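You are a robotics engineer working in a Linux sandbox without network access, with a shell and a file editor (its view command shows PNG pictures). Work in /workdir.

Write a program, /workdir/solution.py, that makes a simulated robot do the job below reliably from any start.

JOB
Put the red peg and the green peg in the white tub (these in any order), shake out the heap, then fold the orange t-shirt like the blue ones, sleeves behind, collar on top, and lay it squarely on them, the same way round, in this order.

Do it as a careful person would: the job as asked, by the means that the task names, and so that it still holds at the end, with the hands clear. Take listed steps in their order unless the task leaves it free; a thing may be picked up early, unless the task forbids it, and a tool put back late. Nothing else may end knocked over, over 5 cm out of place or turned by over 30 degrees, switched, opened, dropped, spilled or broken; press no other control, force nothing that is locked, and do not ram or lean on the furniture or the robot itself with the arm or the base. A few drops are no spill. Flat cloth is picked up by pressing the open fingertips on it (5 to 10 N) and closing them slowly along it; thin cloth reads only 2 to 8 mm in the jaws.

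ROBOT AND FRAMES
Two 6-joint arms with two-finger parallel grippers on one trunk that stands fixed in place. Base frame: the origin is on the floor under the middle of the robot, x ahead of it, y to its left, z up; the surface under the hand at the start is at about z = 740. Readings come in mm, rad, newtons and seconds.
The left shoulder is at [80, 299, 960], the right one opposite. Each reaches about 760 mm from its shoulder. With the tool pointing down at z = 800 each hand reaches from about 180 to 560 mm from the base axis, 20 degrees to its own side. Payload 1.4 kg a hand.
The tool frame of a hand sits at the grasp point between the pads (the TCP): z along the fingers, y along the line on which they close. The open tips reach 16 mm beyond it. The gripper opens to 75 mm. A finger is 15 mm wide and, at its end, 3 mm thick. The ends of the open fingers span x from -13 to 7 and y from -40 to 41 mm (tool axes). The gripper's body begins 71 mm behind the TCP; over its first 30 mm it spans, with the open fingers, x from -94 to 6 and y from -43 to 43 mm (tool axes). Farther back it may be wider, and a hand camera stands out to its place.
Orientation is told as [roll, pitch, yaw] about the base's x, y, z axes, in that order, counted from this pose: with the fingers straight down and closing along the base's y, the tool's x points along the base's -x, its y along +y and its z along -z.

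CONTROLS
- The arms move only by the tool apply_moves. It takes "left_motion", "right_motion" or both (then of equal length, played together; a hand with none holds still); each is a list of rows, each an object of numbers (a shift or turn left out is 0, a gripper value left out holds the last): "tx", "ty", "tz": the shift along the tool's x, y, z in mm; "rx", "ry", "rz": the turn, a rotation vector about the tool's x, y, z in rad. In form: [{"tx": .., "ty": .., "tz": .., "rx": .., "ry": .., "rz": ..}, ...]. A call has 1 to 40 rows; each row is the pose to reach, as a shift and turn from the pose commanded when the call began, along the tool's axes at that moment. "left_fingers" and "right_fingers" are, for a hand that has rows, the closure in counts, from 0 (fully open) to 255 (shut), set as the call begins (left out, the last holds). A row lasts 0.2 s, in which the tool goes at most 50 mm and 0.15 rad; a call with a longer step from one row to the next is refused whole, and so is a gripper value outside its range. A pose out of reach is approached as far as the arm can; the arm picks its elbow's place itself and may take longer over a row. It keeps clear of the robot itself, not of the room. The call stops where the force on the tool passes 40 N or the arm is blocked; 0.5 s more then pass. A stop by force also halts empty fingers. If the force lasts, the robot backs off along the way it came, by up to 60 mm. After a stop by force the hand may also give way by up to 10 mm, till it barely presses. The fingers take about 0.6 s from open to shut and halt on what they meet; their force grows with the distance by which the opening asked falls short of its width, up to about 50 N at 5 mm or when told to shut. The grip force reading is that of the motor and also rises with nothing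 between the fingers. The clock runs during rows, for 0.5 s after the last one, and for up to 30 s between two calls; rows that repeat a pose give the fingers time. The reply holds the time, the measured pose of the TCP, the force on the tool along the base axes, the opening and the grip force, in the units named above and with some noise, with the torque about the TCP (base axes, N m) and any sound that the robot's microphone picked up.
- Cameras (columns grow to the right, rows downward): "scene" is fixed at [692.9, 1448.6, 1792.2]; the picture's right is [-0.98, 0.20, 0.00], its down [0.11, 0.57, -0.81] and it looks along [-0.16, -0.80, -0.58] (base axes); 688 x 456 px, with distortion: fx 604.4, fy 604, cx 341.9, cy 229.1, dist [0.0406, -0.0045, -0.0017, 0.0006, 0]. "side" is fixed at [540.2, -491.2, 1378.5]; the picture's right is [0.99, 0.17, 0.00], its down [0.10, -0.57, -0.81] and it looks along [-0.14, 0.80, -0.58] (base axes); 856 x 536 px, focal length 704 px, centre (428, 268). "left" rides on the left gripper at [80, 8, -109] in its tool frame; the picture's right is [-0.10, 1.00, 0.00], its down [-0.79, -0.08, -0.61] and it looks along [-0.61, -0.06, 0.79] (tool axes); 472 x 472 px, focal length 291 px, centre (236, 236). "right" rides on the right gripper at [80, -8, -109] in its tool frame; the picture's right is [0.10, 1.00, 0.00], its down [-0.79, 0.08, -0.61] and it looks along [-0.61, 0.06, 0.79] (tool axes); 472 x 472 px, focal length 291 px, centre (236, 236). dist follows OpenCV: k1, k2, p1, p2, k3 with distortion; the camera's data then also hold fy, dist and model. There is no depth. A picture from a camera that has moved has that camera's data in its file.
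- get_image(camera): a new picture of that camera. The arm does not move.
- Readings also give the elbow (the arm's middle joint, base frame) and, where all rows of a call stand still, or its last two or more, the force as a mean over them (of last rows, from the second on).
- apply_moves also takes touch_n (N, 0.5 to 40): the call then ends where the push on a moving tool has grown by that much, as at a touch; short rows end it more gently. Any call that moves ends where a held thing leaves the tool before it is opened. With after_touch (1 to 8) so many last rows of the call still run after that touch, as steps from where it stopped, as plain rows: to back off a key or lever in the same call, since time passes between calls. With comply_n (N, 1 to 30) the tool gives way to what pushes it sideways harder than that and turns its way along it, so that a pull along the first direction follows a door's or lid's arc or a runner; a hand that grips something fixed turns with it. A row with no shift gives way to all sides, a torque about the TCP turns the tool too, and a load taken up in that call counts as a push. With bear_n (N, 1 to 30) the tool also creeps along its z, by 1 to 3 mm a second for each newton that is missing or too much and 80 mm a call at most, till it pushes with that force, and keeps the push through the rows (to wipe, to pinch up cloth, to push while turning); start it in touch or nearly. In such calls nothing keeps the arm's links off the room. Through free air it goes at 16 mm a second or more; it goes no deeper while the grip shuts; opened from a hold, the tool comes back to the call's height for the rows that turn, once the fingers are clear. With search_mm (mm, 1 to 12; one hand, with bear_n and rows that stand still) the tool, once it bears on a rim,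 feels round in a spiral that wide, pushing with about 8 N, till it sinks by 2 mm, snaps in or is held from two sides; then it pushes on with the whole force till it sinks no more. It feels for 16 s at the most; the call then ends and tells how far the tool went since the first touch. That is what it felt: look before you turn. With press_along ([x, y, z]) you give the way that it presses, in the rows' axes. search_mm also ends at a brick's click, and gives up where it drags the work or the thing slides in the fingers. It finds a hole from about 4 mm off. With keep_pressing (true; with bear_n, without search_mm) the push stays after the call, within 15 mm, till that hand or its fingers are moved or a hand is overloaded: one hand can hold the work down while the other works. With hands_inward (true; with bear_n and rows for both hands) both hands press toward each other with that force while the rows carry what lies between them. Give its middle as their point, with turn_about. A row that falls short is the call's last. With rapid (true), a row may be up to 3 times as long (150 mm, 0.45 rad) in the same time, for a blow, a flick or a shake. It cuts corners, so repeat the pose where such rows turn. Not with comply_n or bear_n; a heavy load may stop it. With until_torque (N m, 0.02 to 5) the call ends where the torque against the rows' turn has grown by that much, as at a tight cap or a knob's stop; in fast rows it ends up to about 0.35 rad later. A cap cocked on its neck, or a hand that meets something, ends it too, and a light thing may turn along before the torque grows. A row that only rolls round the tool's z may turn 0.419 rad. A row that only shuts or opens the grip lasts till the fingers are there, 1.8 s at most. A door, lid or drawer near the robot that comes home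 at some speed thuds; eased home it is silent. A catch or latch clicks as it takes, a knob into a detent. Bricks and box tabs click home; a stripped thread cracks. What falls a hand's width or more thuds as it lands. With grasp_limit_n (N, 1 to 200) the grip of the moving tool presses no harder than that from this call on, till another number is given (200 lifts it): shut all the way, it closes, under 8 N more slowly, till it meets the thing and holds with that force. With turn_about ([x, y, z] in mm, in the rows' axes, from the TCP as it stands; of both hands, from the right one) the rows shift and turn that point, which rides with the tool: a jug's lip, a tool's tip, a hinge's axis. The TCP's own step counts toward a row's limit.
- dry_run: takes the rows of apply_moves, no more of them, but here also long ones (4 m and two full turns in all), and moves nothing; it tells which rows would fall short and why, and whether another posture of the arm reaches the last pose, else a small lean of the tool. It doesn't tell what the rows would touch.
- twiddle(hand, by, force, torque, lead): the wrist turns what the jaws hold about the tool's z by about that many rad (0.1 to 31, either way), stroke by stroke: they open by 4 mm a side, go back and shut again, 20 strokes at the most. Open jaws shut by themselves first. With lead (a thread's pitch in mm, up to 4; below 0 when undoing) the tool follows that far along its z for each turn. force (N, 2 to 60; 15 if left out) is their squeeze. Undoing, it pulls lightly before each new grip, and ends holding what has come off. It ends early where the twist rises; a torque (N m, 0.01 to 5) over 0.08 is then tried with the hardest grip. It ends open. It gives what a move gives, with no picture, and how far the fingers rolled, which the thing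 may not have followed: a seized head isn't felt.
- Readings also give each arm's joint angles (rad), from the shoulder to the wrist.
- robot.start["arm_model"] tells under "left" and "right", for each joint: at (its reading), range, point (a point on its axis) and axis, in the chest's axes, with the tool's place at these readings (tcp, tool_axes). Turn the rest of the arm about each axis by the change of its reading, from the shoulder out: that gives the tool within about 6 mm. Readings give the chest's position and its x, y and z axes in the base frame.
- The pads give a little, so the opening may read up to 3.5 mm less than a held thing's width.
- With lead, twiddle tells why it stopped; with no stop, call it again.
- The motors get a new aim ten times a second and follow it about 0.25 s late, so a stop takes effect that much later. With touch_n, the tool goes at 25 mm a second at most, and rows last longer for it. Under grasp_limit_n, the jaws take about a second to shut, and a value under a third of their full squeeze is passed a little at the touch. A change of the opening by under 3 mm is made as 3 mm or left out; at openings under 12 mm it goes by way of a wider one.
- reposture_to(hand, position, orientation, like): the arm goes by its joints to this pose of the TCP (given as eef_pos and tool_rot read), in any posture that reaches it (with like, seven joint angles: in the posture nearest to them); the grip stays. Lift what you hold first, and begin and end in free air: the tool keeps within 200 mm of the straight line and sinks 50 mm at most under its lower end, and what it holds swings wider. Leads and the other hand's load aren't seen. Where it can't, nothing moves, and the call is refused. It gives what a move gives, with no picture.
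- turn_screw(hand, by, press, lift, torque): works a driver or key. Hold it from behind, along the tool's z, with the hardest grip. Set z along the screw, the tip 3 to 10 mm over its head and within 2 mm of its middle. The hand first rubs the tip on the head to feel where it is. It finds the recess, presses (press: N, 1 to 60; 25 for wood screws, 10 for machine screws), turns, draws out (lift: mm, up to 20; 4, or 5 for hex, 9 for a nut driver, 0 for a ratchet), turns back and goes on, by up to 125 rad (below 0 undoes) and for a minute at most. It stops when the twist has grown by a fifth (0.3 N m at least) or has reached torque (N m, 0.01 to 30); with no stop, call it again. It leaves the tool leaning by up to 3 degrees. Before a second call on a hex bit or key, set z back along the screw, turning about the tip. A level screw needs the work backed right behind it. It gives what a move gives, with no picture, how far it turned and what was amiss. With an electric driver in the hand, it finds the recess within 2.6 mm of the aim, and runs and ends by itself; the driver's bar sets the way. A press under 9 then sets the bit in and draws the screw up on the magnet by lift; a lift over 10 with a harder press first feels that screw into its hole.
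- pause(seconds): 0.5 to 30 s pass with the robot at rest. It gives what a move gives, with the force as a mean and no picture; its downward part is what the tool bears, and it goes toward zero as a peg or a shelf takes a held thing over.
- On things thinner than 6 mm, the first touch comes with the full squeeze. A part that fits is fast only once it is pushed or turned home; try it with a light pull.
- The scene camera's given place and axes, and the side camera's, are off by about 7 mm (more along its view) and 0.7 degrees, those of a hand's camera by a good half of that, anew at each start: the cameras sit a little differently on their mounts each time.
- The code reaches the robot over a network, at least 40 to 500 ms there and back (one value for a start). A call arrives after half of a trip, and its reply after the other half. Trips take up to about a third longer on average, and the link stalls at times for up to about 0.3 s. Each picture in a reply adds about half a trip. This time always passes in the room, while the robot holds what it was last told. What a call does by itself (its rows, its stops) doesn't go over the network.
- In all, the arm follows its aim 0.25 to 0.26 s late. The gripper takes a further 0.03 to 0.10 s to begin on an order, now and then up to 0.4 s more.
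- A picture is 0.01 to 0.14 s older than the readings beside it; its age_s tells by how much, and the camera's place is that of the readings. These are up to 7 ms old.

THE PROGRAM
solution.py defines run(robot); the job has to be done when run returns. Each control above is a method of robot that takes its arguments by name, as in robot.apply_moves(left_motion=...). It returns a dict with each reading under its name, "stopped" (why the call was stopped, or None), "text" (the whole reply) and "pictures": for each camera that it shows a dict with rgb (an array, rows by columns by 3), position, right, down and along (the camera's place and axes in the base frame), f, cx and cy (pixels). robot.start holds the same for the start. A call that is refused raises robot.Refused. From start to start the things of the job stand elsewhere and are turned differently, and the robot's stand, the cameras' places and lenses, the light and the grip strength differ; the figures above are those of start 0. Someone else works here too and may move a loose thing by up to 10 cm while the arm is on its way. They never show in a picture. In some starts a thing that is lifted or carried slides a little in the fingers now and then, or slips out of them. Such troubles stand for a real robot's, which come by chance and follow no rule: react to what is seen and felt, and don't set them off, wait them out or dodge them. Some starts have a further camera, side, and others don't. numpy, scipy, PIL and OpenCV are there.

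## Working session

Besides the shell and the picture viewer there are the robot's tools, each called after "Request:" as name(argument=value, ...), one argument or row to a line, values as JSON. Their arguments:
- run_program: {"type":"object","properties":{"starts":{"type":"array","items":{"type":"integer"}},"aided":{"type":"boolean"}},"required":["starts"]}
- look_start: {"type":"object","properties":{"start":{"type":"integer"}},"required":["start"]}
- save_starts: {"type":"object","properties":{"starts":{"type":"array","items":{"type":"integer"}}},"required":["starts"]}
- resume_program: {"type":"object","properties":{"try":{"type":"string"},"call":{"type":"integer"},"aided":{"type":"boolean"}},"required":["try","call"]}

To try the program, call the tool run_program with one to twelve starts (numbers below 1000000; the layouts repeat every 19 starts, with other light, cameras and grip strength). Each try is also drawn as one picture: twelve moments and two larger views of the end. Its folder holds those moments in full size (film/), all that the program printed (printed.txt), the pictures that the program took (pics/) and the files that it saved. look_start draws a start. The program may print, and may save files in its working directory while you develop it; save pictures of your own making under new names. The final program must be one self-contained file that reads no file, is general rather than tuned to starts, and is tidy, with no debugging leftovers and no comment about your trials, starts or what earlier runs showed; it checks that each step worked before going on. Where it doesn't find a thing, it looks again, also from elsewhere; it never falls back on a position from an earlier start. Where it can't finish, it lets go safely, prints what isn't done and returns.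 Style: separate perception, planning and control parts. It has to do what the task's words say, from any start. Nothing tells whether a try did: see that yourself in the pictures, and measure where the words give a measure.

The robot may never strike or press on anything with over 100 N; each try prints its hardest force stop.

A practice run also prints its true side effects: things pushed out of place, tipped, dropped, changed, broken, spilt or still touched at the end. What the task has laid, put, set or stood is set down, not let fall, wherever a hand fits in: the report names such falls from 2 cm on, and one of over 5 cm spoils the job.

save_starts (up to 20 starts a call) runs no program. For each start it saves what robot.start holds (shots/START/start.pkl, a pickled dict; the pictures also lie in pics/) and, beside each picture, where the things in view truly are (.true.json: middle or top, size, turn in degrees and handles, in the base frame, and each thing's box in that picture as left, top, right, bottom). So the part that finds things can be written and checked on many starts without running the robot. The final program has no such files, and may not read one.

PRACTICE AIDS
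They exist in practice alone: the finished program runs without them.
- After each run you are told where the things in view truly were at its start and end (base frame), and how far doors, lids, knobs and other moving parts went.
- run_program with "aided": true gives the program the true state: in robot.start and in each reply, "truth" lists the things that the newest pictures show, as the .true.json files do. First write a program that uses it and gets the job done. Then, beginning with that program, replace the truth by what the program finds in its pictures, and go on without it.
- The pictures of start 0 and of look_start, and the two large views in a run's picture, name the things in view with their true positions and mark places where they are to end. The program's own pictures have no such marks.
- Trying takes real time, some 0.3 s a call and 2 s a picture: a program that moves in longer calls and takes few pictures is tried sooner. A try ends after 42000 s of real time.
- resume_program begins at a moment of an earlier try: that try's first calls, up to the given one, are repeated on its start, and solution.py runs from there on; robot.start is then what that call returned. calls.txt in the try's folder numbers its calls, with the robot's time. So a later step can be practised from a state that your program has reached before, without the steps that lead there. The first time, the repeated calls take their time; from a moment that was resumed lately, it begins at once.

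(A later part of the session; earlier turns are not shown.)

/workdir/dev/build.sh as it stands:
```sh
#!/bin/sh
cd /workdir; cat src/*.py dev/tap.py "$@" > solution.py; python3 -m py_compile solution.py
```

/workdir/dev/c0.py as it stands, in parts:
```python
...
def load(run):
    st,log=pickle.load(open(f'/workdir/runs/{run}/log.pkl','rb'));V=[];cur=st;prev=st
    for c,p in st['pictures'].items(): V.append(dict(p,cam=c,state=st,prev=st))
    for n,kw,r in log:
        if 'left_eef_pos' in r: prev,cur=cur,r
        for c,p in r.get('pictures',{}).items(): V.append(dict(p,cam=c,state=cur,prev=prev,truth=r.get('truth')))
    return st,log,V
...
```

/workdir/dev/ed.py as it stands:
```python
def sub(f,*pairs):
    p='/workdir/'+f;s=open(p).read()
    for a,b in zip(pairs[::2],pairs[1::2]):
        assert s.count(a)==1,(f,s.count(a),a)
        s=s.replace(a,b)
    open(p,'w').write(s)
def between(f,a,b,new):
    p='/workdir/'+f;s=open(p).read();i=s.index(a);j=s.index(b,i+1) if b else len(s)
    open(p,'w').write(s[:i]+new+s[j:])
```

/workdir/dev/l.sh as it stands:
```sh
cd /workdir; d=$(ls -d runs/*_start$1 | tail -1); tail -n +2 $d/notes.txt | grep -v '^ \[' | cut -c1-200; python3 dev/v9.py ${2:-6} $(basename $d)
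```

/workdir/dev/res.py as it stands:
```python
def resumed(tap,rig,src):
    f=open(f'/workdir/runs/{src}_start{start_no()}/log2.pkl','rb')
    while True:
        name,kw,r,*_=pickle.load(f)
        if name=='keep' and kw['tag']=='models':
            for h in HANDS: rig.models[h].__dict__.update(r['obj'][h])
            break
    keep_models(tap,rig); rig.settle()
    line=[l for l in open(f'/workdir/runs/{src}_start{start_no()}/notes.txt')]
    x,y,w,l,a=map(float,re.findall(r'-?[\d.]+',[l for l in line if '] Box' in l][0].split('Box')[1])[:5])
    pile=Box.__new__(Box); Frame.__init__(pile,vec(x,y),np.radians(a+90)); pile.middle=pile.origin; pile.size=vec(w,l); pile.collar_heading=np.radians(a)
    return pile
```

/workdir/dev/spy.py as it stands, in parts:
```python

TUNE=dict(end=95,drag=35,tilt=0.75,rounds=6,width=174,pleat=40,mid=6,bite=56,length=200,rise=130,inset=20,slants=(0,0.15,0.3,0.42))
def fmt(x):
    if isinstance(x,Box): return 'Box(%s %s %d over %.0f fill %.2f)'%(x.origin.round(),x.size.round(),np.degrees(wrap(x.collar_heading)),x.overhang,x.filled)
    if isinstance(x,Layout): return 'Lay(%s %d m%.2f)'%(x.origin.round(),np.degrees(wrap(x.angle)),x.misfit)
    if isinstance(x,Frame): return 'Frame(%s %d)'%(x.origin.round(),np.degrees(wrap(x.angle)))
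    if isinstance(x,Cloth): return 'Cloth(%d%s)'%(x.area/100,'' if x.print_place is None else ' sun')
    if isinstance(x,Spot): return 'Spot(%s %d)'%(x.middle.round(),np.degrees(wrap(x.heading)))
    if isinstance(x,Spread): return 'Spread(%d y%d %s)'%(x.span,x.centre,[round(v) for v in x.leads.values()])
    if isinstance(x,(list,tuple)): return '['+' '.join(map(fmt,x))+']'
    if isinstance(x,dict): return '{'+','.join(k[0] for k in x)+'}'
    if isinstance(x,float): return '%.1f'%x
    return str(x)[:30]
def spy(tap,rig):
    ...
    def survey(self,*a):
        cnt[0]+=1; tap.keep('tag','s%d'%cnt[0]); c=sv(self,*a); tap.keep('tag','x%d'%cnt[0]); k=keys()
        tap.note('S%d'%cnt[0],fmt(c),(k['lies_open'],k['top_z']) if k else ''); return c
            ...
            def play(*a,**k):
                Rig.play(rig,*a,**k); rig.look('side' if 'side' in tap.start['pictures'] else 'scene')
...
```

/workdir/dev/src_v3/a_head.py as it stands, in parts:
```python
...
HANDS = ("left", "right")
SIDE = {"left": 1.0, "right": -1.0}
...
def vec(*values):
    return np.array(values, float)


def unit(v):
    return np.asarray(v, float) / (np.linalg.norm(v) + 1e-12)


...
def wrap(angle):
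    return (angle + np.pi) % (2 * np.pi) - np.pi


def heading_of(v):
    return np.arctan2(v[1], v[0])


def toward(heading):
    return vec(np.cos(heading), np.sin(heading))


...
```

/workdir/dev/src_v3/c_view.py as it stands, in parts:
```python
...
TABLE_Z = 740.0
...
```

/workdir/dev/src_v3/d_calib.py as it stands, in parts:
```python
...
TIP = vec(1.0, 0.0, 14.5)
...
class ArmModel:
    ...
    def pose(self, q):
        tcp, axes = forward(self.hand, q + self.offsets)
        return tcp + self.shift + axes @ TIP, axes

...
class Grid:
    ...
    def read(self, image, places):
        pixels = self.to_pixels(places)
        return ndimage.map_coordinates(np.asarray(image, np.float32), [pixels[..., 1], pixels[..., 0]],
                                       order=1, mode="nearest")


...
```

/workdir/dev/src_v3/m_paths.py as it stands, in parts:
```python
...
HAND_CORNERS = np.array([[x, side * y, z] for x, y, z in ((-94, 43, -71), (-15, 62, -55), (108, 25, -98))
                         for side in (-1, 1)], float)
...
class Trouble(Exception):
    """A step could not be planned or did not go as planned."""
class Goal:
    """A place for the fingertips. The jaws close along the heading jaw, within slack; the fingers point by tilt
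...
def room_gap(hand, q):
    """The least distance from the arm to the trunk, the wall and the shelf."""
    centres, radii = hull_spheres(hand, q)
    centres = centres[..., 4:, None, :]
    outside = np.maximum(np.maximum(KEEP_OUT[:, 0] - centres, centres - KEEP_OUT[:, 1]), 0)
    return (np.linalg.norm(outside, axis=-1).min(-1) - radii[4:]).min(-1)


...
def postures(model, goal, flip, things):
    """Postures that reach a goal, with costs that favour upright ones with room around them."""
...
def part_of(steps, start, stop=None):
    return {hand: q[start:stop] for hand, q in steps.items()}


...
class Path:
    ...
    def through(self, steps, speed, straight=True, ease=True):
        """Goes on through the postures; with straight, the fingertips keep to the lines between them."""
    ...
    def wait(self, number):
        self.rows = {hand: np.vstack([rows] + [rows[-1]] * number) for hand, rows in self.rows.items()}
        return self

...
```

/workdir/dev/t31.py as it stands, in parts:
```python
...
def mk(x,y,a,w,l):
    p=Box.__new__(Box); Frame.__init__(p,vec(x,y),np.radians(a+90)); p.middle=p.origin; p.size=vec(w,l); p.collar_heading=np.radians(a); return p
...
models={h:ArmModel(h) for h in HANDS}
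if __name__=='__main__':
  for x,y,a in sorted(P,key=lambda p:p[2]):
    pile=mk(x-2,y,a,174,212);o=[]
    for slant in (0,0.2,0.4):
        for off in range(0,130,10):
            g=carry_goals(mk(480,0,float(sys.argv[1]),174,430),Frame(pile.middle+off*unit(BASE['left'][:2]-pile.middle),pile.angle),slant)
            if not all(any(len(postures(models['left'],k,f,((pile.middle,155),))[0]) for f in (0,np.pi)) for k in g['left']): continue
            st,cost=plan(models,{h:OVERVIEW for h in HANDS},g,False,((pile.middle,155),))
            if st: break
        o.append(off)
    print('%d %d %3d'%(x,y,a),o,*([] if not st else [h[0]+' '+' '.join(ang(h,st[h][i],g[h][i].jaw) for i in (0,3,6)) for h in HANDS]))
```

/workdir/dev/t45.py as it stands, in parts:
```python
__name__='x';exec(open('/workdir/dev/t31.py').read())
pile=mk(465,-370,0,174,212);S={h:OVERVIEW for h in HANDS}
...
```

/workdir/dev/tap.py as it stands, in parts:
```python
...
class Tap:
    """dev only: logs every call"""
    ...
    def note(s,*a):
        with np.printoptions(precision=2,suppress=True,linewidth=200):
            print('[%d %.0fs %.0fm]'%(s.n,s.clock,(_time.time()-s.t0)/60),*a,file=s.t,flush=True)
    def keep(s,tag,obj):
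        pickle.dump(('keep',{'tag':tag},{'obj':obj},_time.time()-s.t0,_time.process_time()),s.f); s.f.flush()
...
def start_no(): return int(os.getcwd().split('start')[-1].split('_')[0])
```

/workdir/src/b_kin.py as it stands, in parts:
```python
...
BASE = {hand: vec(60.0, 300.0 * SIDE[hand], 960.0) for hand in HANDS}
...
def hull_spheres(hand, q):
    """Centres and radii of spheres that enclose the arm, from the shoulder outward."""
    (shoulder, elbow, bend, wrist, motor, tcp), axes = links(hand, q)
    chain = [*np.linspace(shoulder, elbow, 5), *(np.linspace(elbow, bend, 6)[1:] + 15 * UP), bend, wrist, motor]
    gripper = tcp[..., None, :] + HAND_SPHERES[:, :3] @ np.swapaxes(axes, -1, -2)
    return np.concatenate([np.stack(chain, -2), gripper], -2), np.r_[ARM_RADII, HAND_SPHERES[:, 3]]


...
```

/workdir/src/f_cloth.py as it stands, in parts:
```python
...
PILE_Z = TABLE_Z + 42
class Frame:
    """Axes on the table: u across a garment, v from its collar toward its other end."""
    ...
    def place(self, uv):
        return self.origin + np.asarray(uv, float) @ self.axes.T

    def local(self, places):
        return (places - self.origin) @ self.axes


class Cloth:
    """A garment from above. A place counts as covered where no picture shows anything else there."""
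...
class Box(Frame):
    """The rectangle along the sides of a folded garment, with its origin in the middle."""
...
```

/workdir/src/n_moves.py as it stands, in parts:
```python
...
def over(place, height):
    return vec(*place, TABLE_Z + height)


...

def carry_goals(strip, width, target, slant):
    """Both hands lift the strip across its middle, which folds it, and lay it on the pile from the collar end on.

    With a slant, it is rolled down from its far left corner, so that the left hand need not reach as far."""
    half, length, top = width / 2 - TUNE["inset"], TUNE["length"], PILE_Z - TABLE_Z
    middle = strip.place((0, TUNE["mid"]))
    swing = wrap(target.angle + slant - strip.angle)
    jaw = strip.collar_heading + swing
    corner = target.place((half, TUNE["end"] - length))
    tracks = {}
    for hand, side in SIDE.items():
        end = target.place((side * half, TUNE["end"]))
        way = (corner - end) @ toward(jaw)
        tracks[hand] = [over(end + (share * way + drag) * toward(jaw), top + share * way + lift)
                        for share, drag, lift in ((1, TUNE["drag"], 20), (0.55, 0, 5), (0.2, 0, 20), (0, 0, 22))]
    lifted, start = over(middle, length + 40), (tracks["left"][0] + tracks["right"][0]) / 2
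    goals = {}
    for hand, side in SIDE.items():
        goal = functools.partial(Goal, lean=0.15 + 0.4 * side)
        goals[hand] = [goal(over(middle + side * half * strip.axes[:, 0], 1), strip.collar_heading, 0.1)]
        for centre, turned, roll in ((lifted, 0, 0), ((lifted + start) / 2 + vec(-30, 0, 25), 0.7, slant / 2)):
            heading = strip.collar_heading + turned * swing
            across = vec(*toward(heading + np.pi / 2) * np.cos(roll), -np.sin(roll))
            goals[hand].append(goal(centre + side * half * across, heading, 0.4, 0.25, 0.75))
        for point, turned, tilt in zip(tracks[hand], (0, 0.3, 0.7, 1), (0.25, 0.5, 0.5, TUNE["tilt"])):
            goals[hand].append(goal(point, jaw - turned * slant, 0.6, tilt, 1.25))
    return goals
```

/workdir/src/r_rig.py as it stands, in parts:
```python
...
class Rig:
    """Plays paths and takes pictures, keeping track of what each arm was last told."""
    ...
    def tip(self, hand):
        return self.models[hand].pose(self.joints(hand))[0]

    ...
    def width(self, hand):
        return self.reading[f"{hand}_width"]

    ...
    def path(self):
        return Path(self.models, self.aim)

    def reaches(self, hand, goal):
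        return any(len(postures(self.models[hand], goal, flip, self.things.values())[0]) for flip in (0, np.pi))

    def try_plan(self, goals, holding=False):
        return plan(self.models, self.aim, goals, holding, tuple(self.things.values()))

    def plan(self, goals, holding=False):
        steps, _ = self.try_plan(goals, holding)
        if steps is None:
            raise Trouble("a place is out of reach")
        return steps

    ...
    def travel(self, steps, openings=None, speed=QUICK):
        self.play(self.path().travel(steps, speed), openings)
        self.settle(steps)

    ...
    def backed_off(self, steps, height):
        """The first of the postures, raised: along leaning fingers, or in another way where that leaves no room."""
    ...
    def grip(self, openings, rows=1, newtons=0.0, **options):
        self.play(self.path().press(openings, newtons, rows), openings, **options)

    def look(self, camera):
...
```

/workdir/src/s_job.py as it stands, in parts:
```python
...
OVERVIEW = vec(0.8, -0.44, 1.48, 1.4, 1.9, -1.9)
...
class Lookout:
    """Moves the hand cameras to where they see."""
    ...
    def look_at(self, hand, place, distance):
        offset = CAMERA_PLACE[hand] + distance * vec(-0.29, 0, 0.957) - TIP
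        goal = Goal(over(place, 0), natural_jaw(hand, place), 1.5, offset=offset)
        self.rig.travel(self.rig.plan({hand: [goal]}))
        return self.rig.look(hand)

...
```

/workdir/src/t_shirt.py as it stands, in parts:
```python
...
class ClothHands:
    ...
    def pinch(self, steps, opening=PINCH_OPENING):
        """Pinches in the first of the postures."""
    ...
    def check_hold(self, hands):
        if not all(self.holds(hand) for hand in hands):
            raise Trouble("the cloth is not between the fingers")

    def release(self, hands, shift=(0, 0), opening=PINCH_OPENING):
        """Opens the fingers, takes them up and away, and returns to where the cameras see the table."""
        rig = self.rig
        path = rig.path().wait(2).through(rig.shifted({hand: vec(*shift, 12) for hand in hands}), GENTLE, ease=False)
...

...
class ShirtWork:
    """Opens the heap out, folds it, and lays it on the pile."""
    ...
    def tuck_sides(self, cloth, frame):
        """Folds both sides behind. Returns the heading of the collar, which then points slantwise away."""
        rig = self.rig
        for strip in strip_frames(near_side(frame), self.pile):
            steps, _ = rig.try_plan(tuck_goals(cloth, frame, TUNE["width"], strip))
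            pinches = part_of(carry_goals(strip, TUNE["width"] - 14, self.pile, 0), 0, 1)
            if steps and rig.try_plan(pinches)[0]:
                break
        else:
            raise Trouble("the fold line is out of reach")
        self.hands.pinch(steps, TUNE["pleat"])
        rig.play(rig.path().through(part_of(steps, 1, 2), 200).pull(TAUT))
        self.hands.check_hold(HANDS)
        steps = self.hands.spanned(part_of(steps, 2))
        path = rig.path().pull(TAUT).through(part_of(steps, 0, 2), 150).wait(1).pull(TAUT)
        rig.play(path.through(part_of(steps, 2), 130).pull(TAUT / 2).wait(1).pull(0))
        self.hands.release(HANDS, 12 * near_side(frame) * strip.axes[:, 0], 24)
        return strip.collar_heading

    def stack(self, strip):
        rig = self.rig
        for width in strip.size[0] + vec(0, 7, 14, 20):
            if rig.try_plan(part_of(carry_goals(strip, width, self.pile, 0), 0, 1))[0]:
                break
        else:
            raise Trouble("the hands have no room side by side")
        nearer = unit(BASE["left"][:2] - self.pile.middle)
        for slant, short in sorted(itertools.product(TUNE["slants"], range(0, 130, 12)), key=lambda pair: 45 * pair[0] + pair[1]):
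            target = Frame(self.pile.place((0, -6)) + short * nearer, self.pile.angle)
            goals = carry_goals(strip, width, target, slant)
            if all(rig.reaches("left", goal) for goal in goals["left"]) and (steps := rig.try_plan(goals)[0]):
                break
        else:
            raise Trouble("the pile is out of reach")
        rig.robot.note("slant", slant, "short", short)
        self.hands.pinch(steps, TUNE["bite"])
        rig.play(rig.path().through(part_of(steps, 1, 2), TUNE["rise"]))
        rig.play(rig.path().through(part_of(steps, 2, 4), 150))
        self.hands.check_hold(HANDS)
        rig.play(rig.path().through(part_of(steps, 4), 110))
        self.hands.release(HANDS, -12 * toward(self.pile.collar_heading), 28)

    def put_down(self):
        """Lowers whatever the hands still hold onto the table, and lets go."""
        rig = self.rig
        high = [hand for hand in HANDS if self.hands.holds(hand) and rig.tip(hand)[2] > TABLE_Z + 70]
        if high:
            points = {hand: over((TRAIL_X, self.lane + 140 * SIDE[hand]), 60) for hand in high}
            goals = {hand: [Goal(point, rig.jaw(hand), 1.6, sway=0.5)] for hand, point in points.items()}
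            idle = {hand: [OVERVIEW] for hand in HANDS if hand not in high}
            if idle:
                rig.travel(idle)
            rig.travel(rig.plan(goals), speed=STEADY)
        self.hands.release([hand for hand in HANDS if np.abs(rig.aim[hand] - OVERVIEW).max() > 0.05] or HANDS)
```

```bash
cd /workdir && cp -r src dev/src_v4 && cat > /tmp/p1.py <<'EOF'
exec(open('/workdir/dev/ed.py').read())
between('src/n_moves.py','def carry_goals',None,'''def middle_goals(strip, half):
    """A pinch for each hand on the line across the strip's middle."""
    return {hand: [Goal(over(strip.place((side * half, TUNE["mid"])), 1), strip.collar_heading, 0.1, lean=0.1 + 0.3 * side)]
            for hand, side in SIDE.items()}


def carry_goals(strip, half, target, reach):
    """Both hands lift the strip by its middle, which folds it, and lay it on the pile from the collar end on.

    The fingers turn toward each other once they hold, which keeps the tucked sides from spreading."""
    middle, top = strip.place((0, TUNE["mid"])), PILE_Z - TABLE_Z
    swing = wrap(target.angle - strip.angle)
    stops = [(Frame(middle, strip.angle), 245, 0.25),
             (Frame((middle + target.place((0, -reach))) / 2 - (30, 0), strip.angle + 0.7 * swing), top + 245, 0.25)]
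    for ahead, share, height, tilt in ((85, 1, 238, 0.25), (80, 1, 205, 0.25), (20, 0.8, 178, 0.4), (-50, 0.5, 118, 0.5),
                                       (-88, 0.2, 60, 0.6), (-TUNE["end"], 0, 22, TUNE["tilt"])):
        stops.append((Frame(target.place((0, -ahead - share * (reach - 85))), strip.angle + swing), top + height, tilt))
    goals = middle_goals(strip, half)
    for hand, side in SIDE.items():
        goals[hand] += [Goal(over(frame.place((side * half, 0)), height), frame.collar_heading, 0.6, tilt, 1.25,
                             0.1 + TUNE["lean"] * side) for frame, height, tilt in stops]
    return goals
''')
between('src/t_shirt.py','    def stack','    def put_down','''    def stack(self, strip):
        rig = self.rig
        for half in strip.size[0] / 2 - TUNE["inset"] + vec(0, 4, 8, 12):
            if rig.try_plan(middle_goals(strip, half))[0]:
                break
        else:
            raise Trouble("the hands have no room side by side")
        nearer = unit(BASE["left"][:2] - self.pile.middle)
        for reach, short in [(120, 0), (100, 0)] + [(85, short) for short in range(0, 130, 8)]:
            target = Frame(self.pile.place((0, -8)) + short * nearer, self.pile.angle)
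            goals = carry_goals(strip, half, target, reach)
            if all(rig.reaches("left", goal) for goal in goals["left"]) and (steps := rig.try_plan(goals)[0]):
                break
        else:
            raise Trouble("the pile is out of reach")
        rig.robot.note("slant reach", reach, "short", short, "half", half, angles(rig, steps, goals))
        self.hands.pinch(steps, TUNE["bite"])
        rig.play(rig.path().through(part_of(steps, 1, 2), TUNE["rise"]))
        rig.play(rig.path().through(part_of(steps, 2, 4), 150))
        self.hands.check_hold(HANDS)
        rig.play(rig.path().through(part_of(steps, 4), 110))
        self.hands.release(HANDS, -12 * toward(self.pile.collar_heading), 28)

''')
sub('src/t_shirt.py','''            pinches = part_of(carry_goals(strip, TUNE["width"] - 14, self.pile, 0), 0, 1)
            if steps and rig.try_plan(pinches)[0]:''','''            if steps and rig.try_plan(middle_goals(strip, 60))[0]:''')
sub('dev/spy.py','end=95,drag=35,','end=97,lean=0.85,','mid=6','mid=8','length=200,rise=130,inset=20,slants=(0,0.15,0.3,0.42)','rise=130,inset=26',
'def fmt(x):','''def angles(rig,st,g):
    def ang(h,q,jaw):
        ax=rig.models[h].pose(q)[1];s=np.sign(ax[:2,1]@toward(jaw));ax=ax*(s,s,1)
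        return '%.0f/%.0f/%.0f'%(np.degrees(wrap(heading_of(ax[:,1])-jaw)),np.degrees(np.arctan2(-ax[2,0],-ax[2,2])),np.degrees(np.arcsin(ax[2,1])))
    return ' '.join(h[0]+' '+' '.join(ang(h,st[h][i],g[h][i].jaw) for i in (0,1,3,6,8)) for h in HANDS)
def fmt(x):''')
between('dev/t31.py',"if __name__=='__main__':",None,'''if __name__=='__main__':
  for x,y,a in sorted(P,key=lambda p:p[2]):
    pile=mk(x-7,y,a,174,212);o=[]
    for reach,off in [(120,0),(100,0)]+[(85,s) for s in range(0,130,8)]:
            g=carry_goals(mk(472,0,float(sys.argv[1]),174,430),62,Frame(pile.place((0,-8))+off*unit(BASE['left'][:2]-pile.middle),pile.angle),reach)
            if not all(any(len(postures(models['left'],k,f,((pile.middle,155),))[0]) for f in (0,np.pi)) for k in g['left']): continue
            st,cost=plan(models,{h:OVERVIEW for h in HANDS},g,False,((pile.middle,155),))
            if st: break
    print('%d %d %3d'%(x,y,a),reach,off,*([] if not st else [h[0]+' '+' '.join(ang(h,st[h][i],g[h][i].jaw) for i in (0,3,6,8)) for h in HANDS]))
''')
sub('dev/t31.py','TUNE=dict(','TUNE=dict(lean=0.85,')
EOF
python3 /tmp/p1.py && time python3 dev/t31.py 38
```

```text
19
495 -391 -25 85 80 l   0/ 30/ -0  -0/ 45/ 86   0/ 60/ 29   0/ 52/ 43 r   0/-15/ -0   0/-45/ 14   0/-45/ 29   0/-30/ 29
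456 -351 -21 85 16 l   0/ 23/  0  34/ 82/ 72   0/ 60/ 29   0/ 53/ 43 r  -6/-15/  0   0/-38/ 14   0/-45/ 29   0/-45/ 29
454 -323 -17 100 0 l   0/ 23/  0  34/ 82/ 72   0/ 60/ 29   0/ 53/ 43 r  -6/-15/  0 -11/-45/ 14   0/-45/ 29   0/-45/ 29
490 -358 -15 85 32 l   0/ 23/  0  34/ 82/ 72   0/ 60/ 29   0/ 52/ 43 r  -6/-15/  0 -11/-45/ 14   0/-45/ 29  -0/-45/ 43
460 -373 -14 85 24 l   0/ 23/  0  34/ 90/ 57   0/ 60/ 29   0/ 53/ 43 r  -6/-15/  0 -11/-45/ 14   0/-45/ 29   0/-45/ 29
477 -399  -7 85 40 l   0/ 23/  0  34/ 98/ 43   0/ 60/ 29   0/ 53/ 29 r  -6/-15/  0   0/-30/ 29   0/-45/ 29   0/-45/ 43
458 -368  -6 85 0 l   0/ 23/  0  34/ 98/ 57   0/ 60/ 29   0/ 52/ 29 r  -6/-15/  0   0/-23/ 29   0/-45/ 29   0/-45/ 43
464 -377  -4 85 8 l   0/ 23/  0  34/ 98/ 29   0/ 60/ 29   0/ 53/ 29 r  -6/-15/  0 -11/-38/ 29   0/-45/ 29   0/-45/ 43
469 -343  -1 120 0 l   0/ 23/  0  34/ 97/ 72   0/ 60/ 29   0/ 52/ 29 r  -6/-15/  0 -11/-30/ 29   0/-38/ 29   0/-45/ 43
453 -376   0 100 0 l   0/ 23/  0  34/105/ 14   0/ 68/ 29   0/ 53/ 29 r  -6/-15/  0 -11/-30/ 29   0/-37/ 29   0/-45/ 43
472 -357   6 120 0 l   0/ 23/  0  23/ 98/ 43   0/ 60/ 29   0/ 52/ 29 r  -6/-15/  0 -23/-38/ 29   0/-38/ 29   0/-45/ 43
460 -373   8 120 0 l   0/ 23/  0  23/ 98/ 14   0/ 60/ 29   0/ 52/ 29 r  -6/-15/  0 -11/ -8/ 29   0/-38/ 29   0/-45/ 43
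478 -374   9 100 0 l   0/ 23/  0  23/ 98/ 14   0/ 60/ 29   0/ 53/ 29 r  -6/-15/  0 -11/ -7/ 29   0/-30/ 29  -0/-38/ 43
490 -435  16 85 32 l   0/ 23/  0  11/ 98/ 29   0/ 68/ 29 -11/ 60/ 29 r  -6/-15/  0 -11/-22/ 43   0/-22/ 29   0/-30/ 43
484 -411  17 85 8 l   0/ 23/  0  11/ 97/ 14   0/ 68/ 29 -11/ 60/ 29 r  -6/-15/  0 -11/-23/ 43   0/-22/ 29   0/-30/ 43
477 -405  18 100 0 l   0/ 23/  0  11/ 98/ 43   0/ 68/ 29 -11/ 60/ 29 r  -6/-15/  0   0/ -7/ 43   0/-22/ 29   0/-30/ 43
508 -389  27 120 0 l   0/ 23/  0  11/ 98/ 14   0/ 75/ 29 -34/ 60/ 43 r  -6/-15/  0 -11/ -0/ 43 -11/-23/ 29   0/-22/ 43
460 -403  29 85 8 l   0/ 23/  0   0/ 75/ 14   0/ 68/ 29 -34/ 60/ 29 r  -6/-15/  0 -11/  0/ 29 -11/-22/ 29   0/-22/ 43
485 -389  30 120 0 l   0/ 23/  0   0/ 82/ 14   0/ 67/ 29 -34/ 60/ 43 r  -6/-15/  0 -11/ -7/ 43 -11/-22/ 29   0/-22/ 43
real	0m11.578s
user	0m11.681s
sys	0m0.052s
```

```bash
cd /workdir && cat dev/v9.py && cat > dev/e10.py <<'EOF'
def run(robot):
    global PILE_Z
    tap=Tap(robot); rig=Rig(tap); look=Lookout(rig); n=start_no(); spy(tap,rig)
    tap.note(TUNE)
    try:
        pile=resumed(tap,rig,'016'); rig.things={'pile':(pile.middle,155)}
        w=ShirtWork(rig,look,0,pile); c=w.survey(11)
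        b=Box(c,np.radians(38)*np.sign(c.print_place[1]-c.middle[1]))
        T=Frame(vec(490,10),np.radians(25+90))
        def show(*a):
            rig.look('side'); t=[t for t in tap.truth if 'orange' in t['name']][0]
            tap.note(*a,*[(*(T.local(vec(*p[:2]))*(1,-1)).round().astype(int).tolist(),round(p[2]-740)) for p in [rig.tip('left'),rig.tip('right')]+t['own_corners'][:2]+[t['neck']]])
        PILE_Z-=42
        for half in b.size[0]/2-TUNE['inset']+vec(0,4,8,12):
            g=carry_goals(b,half,T,120); st,_=rig.try_plan(g)
            if st: break
        PILE_Z+=42
        tap.note(half,angles(rig,st,g))
        w.hands.pinch(st,56)
        rig.play(rig.path().through(part_of(st,1,2),130).through(part_of(st,2,4),150)); show('hang')
        rig.play(rig.path().through(part_of(st,4),110)); show('laid')
        w.hands.release(HANDS,-12*toward(T.collar_heading),28); show('free')
        p=Box(w.survey(18),T.collar_heading); tap.note(fmt(p))
    except Exception:
        tap.note(traceback.format_exc()[-700:]); print('EXC')
EOF
dev/build.sh dev/spy.py dev/res.py dev/e10.py
```

```text
import sys
__name__='x';exec(open('/workdir/dev/v7.py').read())
ims=[]
for n in sys.argv[2:]:
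  r=Run(n)
  for i,p in enumerate(r.pics):
    t=[t for t in p['truth'] or [] if 'orange' in t['name']]
    if p['cam']=='side' and t and p['tag']: ims.append(crop(r,p,vec(*t[0]['centre']),160))
    if p['tag']=='end' and p['cam']=='right': ims.append(endpic(r,p))
    if re.match(r's\d',p['tag'] or '') and p['cam']=='right' and p['tag']!='s1': ims.append(strippic(r,r.pics[i-1:i+1]))
save(mont(ims,int(sys.argv[1]),290,290,['']*len(ims)))
```

Request:
resume_program(
  try="016_start44",
  call=92,
  aided=true,
)

```text
start 44: the program ran to its end; ended at 167 s after 16 calls; force stops 0; side effects: none; picture: runs/021_start44/film.png
truly, at the start (base frame, mm): red peg middle [483.0, 269.0, 748.0], turned -86.0 degrees; peg tub top [505.0, 418.0, 744.0], turned -72.0 degrees; green peg middle [539.0, 270.0, 748.0], turned -81.0 degrees; orange t-shirt middle [582.0, -11.0, 767.0], its own corners (two of the hem, then the upper outer ends) [[598.0, -42.0, 745.0], [603.0, -15.0, 741.0], [671.0, 49.0, 741.0], [486.0, -34.0, 742.0]], the middle of its top edge [570.0, 34.0, 743.0], 22% lying open; white tub middle [505.0, 418.0, 763.0], turned -72.0 degrees
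truly, at the end (base frame, mm): red peg middle [500.0, 431.0, 752.0], turned 20.0 degrees; peg tub top [513.0, 414.0, 744.0], turned -70.0 degrees; green peg middle [511.0, 400.0, 752.0], turned -173.0 degrees; orange t-shirt middle [474.0, 2.0, 757.0], its own corners (two of the hem, then the upper outer ends) [[539.0, 85.0, 750.0], [570.0, -4.0, 757.0], [512.0, 34.0, 746.0], [539.0, 2.0, 767.0]], the middle of its top edge [575.0, 38.0, 742.0], 27% lying open
```

```bash
cd /workdir && sh dev/l.sh 44 4
```

```text
[5 148s 0m] S1 Cloth(676 sun) (0.49, 768.0)
[5 148s 0m] 58.44588399657168 l 0/30/-0 0/52/14 0/53/14 0/52/29 0/30/29 r 0/-15/0 0/-23/29 0/-30/43 0/-45/14 0/-23/29
[7 155s 1m]   pinched ('l', [440, 3], 'jaw', 38, 'w', 5.0) ('r', [513, -88], 'jaw', -142, 'w', 4.7)
[9 159s 1m] hang (61, 118, 236) (-57, 121, 232) (70, 107, 50) (-16, 98, 19) (16, 123, 43)
[11 163s 3m] laid (57, -97, 23) (-59, -98, 20) (48, 75, 11) (-46, 65, 20) (-11, 87, 2)
[13 166s 3m] free (246, -85, 455) (-92, -256, 479) (47, 76, 10) (-46, 67, 17) (-11, 89, 2)
[16 167s 3m] S2 Cloth(356 sun) (0.27, 783.0)
[16 167s 3m] Box([487.   0.] [180. 218.] 24 over 4 fill 0.91)
```

View /workdir/view/a.png

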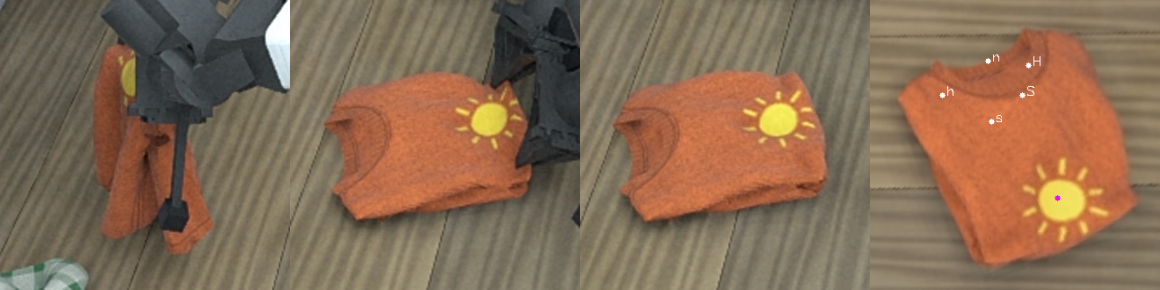

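```bash
cd /workdir && tail -3 runs/021_start44/calls.txt && cat > dev/e11.py <<'EOF'
def run(robot):
    tap=Tap(robot); rig=Rig(tap); look=Lookout(rig); n=start_no(); spy(tap,rig)
    TUNE.update(gt=0.85,under=12,op=70); tap.note(TUNE)
    try:
        pile=resumed(tap,rig,'016'); rig.things={'pile':(pile.middle,155)}
        w=ShirtWork(rig,look,0,pile); p=Box(w.survey(18),np.radians(25)); T=Frame(pile.place((0,-8)),pile.angle)
        def show(*a):
            rig.look('side'); t=[t for t in tap.truth if 'orange' in t['name']][0]
            tap.note(*a,rig.width('right'),*[(*(T.local(vec(*p[:2]))*(1,-1)).round().astype(int).tolist(),round(p[2]-782)) for p in [rig.tip('right')]+t['own_corners'][:2]+[t['neck']]])
        e=p.size[1]/2; gt=TUNE['gt']; op=TUNE['op']; df,dh=op/2*np.cos(gt),op/2*np.sin(gt)
        G=lambda fr,f,h,tilt,sway=0,slack=0.0: Goal(over(fr.place((0,-f)),h),fr.collar_heading,slack,tilt,sway)
        g=[G(p,-e-20+df,dh+3,gt),G(p,-e+TUNE['under']+df,dh+2,gt),G(p,-60,110,0.5,0.25),G(p,40,245,0.1,0.25),G(p,40,285,0.1,0.25)]
        g+=[G(T,f,42+h,t,0.25) for f,h,t in ((125,235,0.1),(120,195,0.1),(50,165,0.3),(-25,110,0.5),(-68,60,0.7),(-82,26,0.85))]
        st=rig.plan({'right':g})
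        rig.play(rig.path().travel(rig.backed_off(st,70)).through(part_of(st,0,1),110).wait(1).through(part_of(st,1,2),50),{'right':op}); show('in')
        rig.grip({'right':0},rows=4); show('shut')
        rig.play(rig.path().through(part_of(st,2,5),130)); show('up')
        rig.play(rig.path().through(part_of(st,5,6),150)); show('hang')
        rig.play(rig.path().through(part_of(st,6),110)); show('laid')
        w.hands.release(['right'],-30*toward(T.collar_heading),28); show('free')
        tap.keep('tag','end'); v=look.look_at('right',pile.middle,480); tap.note('END',fmt(Box(Cloth([v],z=PILE_Z+18),pile.collar_heading)),fmt(pile) if 0 else '')
    except Exception:
        tap.note(traceback.format_exc()[-700:]); print('EXC')
EOF
dev/build.sh dev/spy.py dev/res.py dev/e11.py
```

```text
106 167.1 s apply_moves
107 167.2 s get_image
108 167.3 s get_image
```

Request:
resume_program(
  try="021_start44",
  call=108,
  aided=true,
)

```text
start 44: the program ran to its end; ended at 170 s after 5 calls; force stops 0; side effects: none; picture: runs/022_start44/film.png
truly, at the start (base frame, mm): red peg middle [483.0, 269.0, 748.0], turned -86.0 degrees; peg tub top [505.0, 418.0, 744.0], turned -72.0 degrees; green peg middle [539.0, 270.0, 748.0], turned -81.0 degrees; orange t-shirt middle [582.0, -11.0, 767.0], its own corners (two of the hem, then the upper outer ends) [[598.0, -42.0, 745.0], [603.0, -15.0, 741.0], [671.0, 49.0, 741.0], [486.0, -34.0, 742.0]], the middle of its top edge [570.0, 34.0, 743.0], 22% lying open; white tub middle [505.0, 418.0, 763.0], turned -72.0 degrees
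truly, at the end (base frame, mm): red peg middle [500.0, 431.0, 752.0], turned 20.0 degrees; peg tub top [513.0, 414.0, 744.0], turned -70.0 degrees; green peg middle [511.0, 400.0, 752.0], turned -173.0 degrees; orange t-shirt middle [474.0, 2.0, 757.0], its own corners (two of the hem, then the upper outer ends) [[539.0, 85.0, 750.0], [570.0, -4.0, 757.0], [512.0, 34.0, 746.0], [539.0, 2.0, 767.0]], the middle of its top edge [575.0, 38.0, 742.0], 27% lying open
EXC
```

```bash
cd /workdir && tail -4 runs/022_start44/notes.txt; cat > dev/t46.py <<'EOF'
__name__='x';exec(open('/workdir/dev/t31.py').read())
p=mk(487,0,24,180,218);T=mk(461,-372,8,174,212)
G=lambda fr,f,h,tilt,sway=0,slack=0.0: Goal(over(fr.place((0,-f)),h),fr.collar_heading,slack,tilt,sway)
for gt in (0.3,0.5,0.7,0.85):
  e=109;op=70;df,dh=op/2*np.cos(gt),op/2*np.sin(gt)
  g=[G(p,-e-20+df,dh+3,gt),G(p,-e+12+df,dh+2,gt),G(p,-60,110,0.5,0.25),G(p,40,245,0.1,0.25),G(p,40,285,0.1,0.25)]
  g+=[G(T,f,42+h,t,0.25) for f,h,t in ((125,235,0.1),(120,195,0.1),(50,165,0.3),(-25,110,0.5),(-68,60,gt),(-82,26,gt))]
  print(gt,[[len(postures(models['right'],k,f,((T.middle,155),))[0]) for f in (0,np.pi)] for k in g])
EOF
python3 dev/t46.py
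```

```text
  File "solution.py", line 1263, in plan
    raise Trouble("a place is out of reach")
<run_path>.Trouble: a place is out of reach

19
0.3 [[10, 12], [10, 11], [39, 49], [1, 2], [0, 0], [9, 9], [11, 12], [41, 34], [52, 33], [49, 30], [47, 28]]
0.5 [[8, 11], [9, 11], [39, 49], [1, 2], [0, 0], [9, 9], [11, 12], [41, 34], [52, 33], [50, 29], [46, 24]]
0.7 [[8, 7], [9, 11], [39, 49], [1, 2], [0, 0], [9, 9], [11, 12], [41, 34], [52, 33], [42, 19], [38, 16]]
0.85 [[3, 1], [5, 3], [39, 49], [1, 2], [0, 0], [9, 9], [11, 12], [41, 34], [52, 33], [39, 18], [26, 9]]
```

```bash
cd /workdir && sed -i 's/G(p,40,245,0.1,0.25),G(p,40,285,0.1,0.25)/G(p,0,245,0.1,0.5),G(p,-10,285,0.1,0.5)/' dev/e11.py && dev/build.sh dev/spy.py dev/res.py dev/e11.py
```

```text
(no output)
```

Request:
resume_program(
  try="021_start44",
  call=108,
  aided=true,
)

```text
start 44: the program ran to its end; ended at 176 s after 6 calls; force stops 1, the hardest at 40 N; side effects: child tee is still touched; picture: runs/023_start44/film.png
truly, at the start (base frame, mm): red peg middle [483.0, 269.0, 748.0], turned -86.0 degrees; peg tub top [505.0, 418.0, 744.0], turned -72.0 degrees; green peg middle [539.0, 270.0, 748.0], turned -81.0 degrees; orange t-shirt middle [582.0, -11.0, 767.0], its own corners (two of the hem, then the upper outer ends) [[598.0, -42.0, 745.0], [603.0, -15.0, 741.0], [671.0, 49.0, 741.0], [486.0, -34.0, 742.0]], the middle of its top edge [570.0, 34.0, 743.0], 22% lying open; white tub middle [505.0, 418.0, 763.0], turned -72.0 degrees
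truly, at the end (base frame, mm): red peg middle [500.0, 431.0, 752.0], turned 20.0 degrees; peg tub top [513.0, 414.0, 744.0], turned -70.0 degrees; green peg middle [511.0, 400.0, 752.0], turned -173.0 degrees; orange t-shirt middle [475.0, 2.0, 757.0], its own corners (two of the hem, then the upper outer ends) [[539.0, 85.0, 750.0], [570.0, -4.0, 757.0], [512.0, 34.0, 746.0], [539.0, 2.0, 767.0]], the middle of its top edge [575.0, 38.0, 742.0], 27% lying open; folded blue t-shirt middle [466.0, -367.0, 771.0], turned -82.0 degrees; folded blue t-shirt middle [480.0, -369.0, 750.0], turned -85.0 degrees
EXC
```

```bash
cd /workdir && sh dev/l.sh 44 4
```

```text
[5 170s 0m] S1 Cloth(355 sun) (0.27, 783.0)
[6 176s 0m] STOP stopped in row 25 (right hand): the force on the tool passed its limit at 40 N (the readings are from after the stop); the commanded pose is now the measured one
[6 176s 0m] Traceback (most recent call last):
  File "solution.py", line 1808, in run
    rig.play(rig.path().travel(rig.backed_off(st,70)).through(part_of(st,0,1),110).wait(1).through(part_of(st,1,2),50),{'right':op}); show('in')
    ~~~~~~~~^^^^^^^^^^^^^^^^^^^^^^^^^^^^^^^^^^^^^^^^^^^^^^^^^^^^^^^^^^^^^^^^^^^^^^^^^^^^^^^^^^^^^^^^^^^^^^^^^^^^^^^^^^^^^^^^^^^^^^^^
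  File "solution.py", line 1300, in play
    raise Trouble(stopped or "a move fell short")
<run_path>.Trouble: stopped in row 25 (right hand): the force on the tool passed its limit at 40 N (the readings are from after the stop); the commanded pose is now the measured one
Traceback (most recent call last):
  File "/workdir/dev/v9.py", line 11, in <module>
    save(mont(ims,int(sys.argv[1]),290,290,['']*len(ims)))
    ~~~~^^^^^^^^^^^^^^^^^^^^^^^^^^^^^^^^^^^^^^^^^^^^^^^^^^
  File "<string>", line 32, in save
cv2.error: OpenCV(4.12.0) /io/opencv/modules/imgcodecs/src/loadsave.cpp:1146: error: (-215:Assertion failed) !_img.empty() in function 'imwrite'
```

View /workdir/view/a.png

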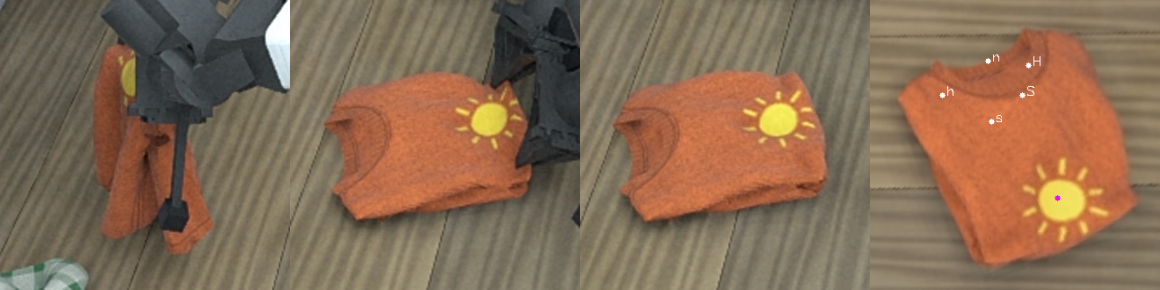

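```bash
cd /workdir && cat > /tmp/q.py <<'EOF'
__name__='x';exec(open('/workdir/dev/v7.py').read())
r=Run('023_start44');f=open(r.dir+'/log2.pkl','rb');L=[]
try:
    while 1: L.append(pickle.load(f))
except EOFError: pass
name,kw,rr,*_=[l for l in L if l[0]=='apply_moves'][-1]
print(len(kw['right_motion']),{k:v for k,v in rr.items() if k.startswith('right')})
m=r.models['right'];q=np.delete(rr['right_joint angles'],2);tip,ax=m.pose(q);print(tip,ax.round(2),m.offsets)
print((tip+(HAND_CORNERS-TIP)@ax.T).round(), tip+35*ax[:,1],tip-35*ax[:,1],room_gap('right',q+m.offsets))
c,ra=hull_spheres('right',q+m.offsets);print(np.c_[c,ra][9:].round())
EOF
python3 /tmp/q.py; ls runs/023_start44/film | tail -3; python3 -c "
import cv2,glob
im=cv2.imread(sorted(glob.glob('/workdir/runs/023_start44/film/*'))[-1]);print(im.shape);cv2.imwrite('/workdir/view/a.png',im)"
```

```text
25 {'right_eef_pos': [408.4, -47.2, 760.3], 'right_tool_rot': [0.764, 0.073, -1.021], 'right_force': [-0.1, -0.2, -0.5], 'right_wrist_torque': [0.04, -0.02, 0.0], 'right_width': 69.8, 'right_finger_force': 0.1, 'right_joint angles': [0.489, 0.658, 0.0, 2.393, -0.67, 1.475, 1.578], 'right_elbow': [220.1, -215.0, 1169.0], "right joints allow a turn about the tool's z of": [0.349, -3.665]}
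[408.28 -39.48 768.67] [[-0.52  0.62  0.59]
 [ 0.84  0.27  0.46]
 [ 0.12  0.74 -0.66]] [-0.   -0.    0.   -0.08 -0.04  0.04]
[[ 381. -171.  781.]
 [ 433. -148.  845.]
 [ 337. -102.  767.]
 [ 414.  -68.  858.]
 [ 271.   -8.  838.]
 [ 301.    6.  875.]] [429.81 -30.05 794.6 ] [386.74 -48.91 742.75] 31.497828650378693
[[ 293. -177.  945.   45.]
 [ 293. -177.  930.   45.]
 [ 342. -151.  881.   36.]
 [ 383. -130.  933.   42.]
 [ 408.  -45.  763.   16.]
 [ 430.  -35.  790.   16.]
 [ 383.  -74.  784.   24.]
 [ 415.  -60.  822.   24.]
 [ 364.  -99.  814.   30.]
 [ 391.  -88.  847.   30.]
 [ 389. -140.  808.   30.]
 [ 416. -128.  841.   30.]
 [ 366. -132.  854.   34.]
 [ 330.  -74.  862.   14.]
 [ 318.  -46.  863.   14.]
 [ 305.  -19.  863.   22.]]
09_176s.png
10_176s.png
11_176s.png
(400, 640, 3)
```

View /workdir/view/a.png

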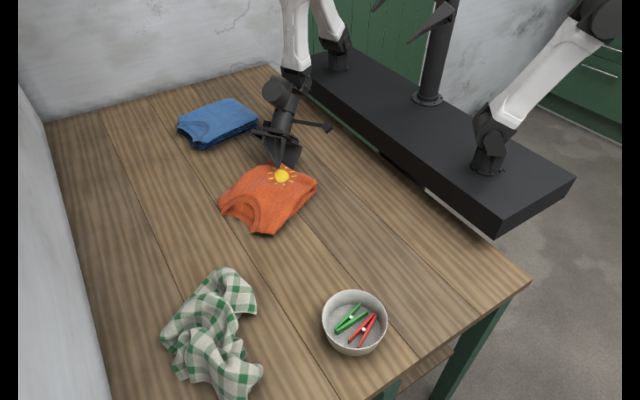

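```bash
cd /workdir && sed -i 's/dh+3,gt/dh+10,gt/; s/dh+2,gt/dh+8,gt/' dev/e11.py && dev/build.sh dev/spy.py dev/res.py dev/e11.py
```

```text
(no output)
```

Request:
resume_program(
  try="021_start44",
  call=108,
  aided=true,
)

```text
start 44: the program ran to its end; ended at 197 s after 19 calls; force stops 0; side effects: none; picture: runs/024_start44/film.png
truly, at the start (base frame, mm): red peg middle [483.0, 269.0, 748.0], turned -86.0 degrees; peg tub top [505.0, 418.0, 744.0], turned -72.0 degrees; green peg middle [539.0, 270.0, 748.0], turned -81.0 degrees; orange t-shirt middle [582.0, -11.0, 767.0], its own corners (two of the hem, then the upper outer ends) [[598.0, -42.0, 745.0], [603.0, -15.0, 741.0], [671.0, 49.0, 741.0], [486.0, -34.0, 742.0]], the middle of its top edge [570.0, 34.0, 743.0], 22% lying open; white tub middle [505.0, 418.0, 763.0], turned -72.0 degrees
truly, at the end (base frame, mm): red peg middle [500.0, 431.0, 752.0], turned 20.0 degrees; peg tub top [513.0, 414.0, 744.0], turned -70.0 degrees; green peg middle [511.0, 400.0, 752.0], turned -173.0 degrees; orange t-shirt middle [470.0, -360.0, 793.0], its own corners (two of the hem, then the upper outer ends) [[601.0, -358.0, 773.0], [550.0, -400.0, 789.0], [521.0, -347.0, 807.0], [556.0, -246.0, 741.0]], the middle of its top edge [557.0, -405.0, 791.0], 30% lying open; folded blue t-shirt middle [466.0, -367.0, 771.0], turned -82.0 degrees; folded blue t-shirt middle [480.0, -369.0, 750.0], turned -85.0 degrees
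```

```bash
cd /workdir && sh dev/l.sh 44 4
```

```text
[5 170s 0m] S1 Cloth(352 sun) (0.27, 783.0)
[7 176s 0m] in 69.8 (340, 6, -9) (441, 142, -32) (350, 159, -26) (390, 170, -40)
[9 178s 1m] shut 5.9 (340, 4, -14) (442, 141, -32) (351, 159, -26) (391, 170, -40)
[11 181s 1m] up 5.9 (359, 68, 238) (378, 45, -2) (352, 78, 37) (354, 96, 43)
[13 184s 2m] hang 5.6 (1, 127, 233) (-9, 138, -21) (-40, 88, 62) (-49, 92, 75)
[15 188s 3m] laid 5.6 (1, -83, 22) (-5, 142, -6) (-40, 84, 7) (-45, 90, 9)
[17 194s 4m] free 27.6 (207, -141, 437) (-6, 141, -9) (-40, 84, 7) (-46, 91, 9)
[19 197s 4m] END Box([ 475. -355.] [231. 212.] -15 over 13 fill 0.77) 
```

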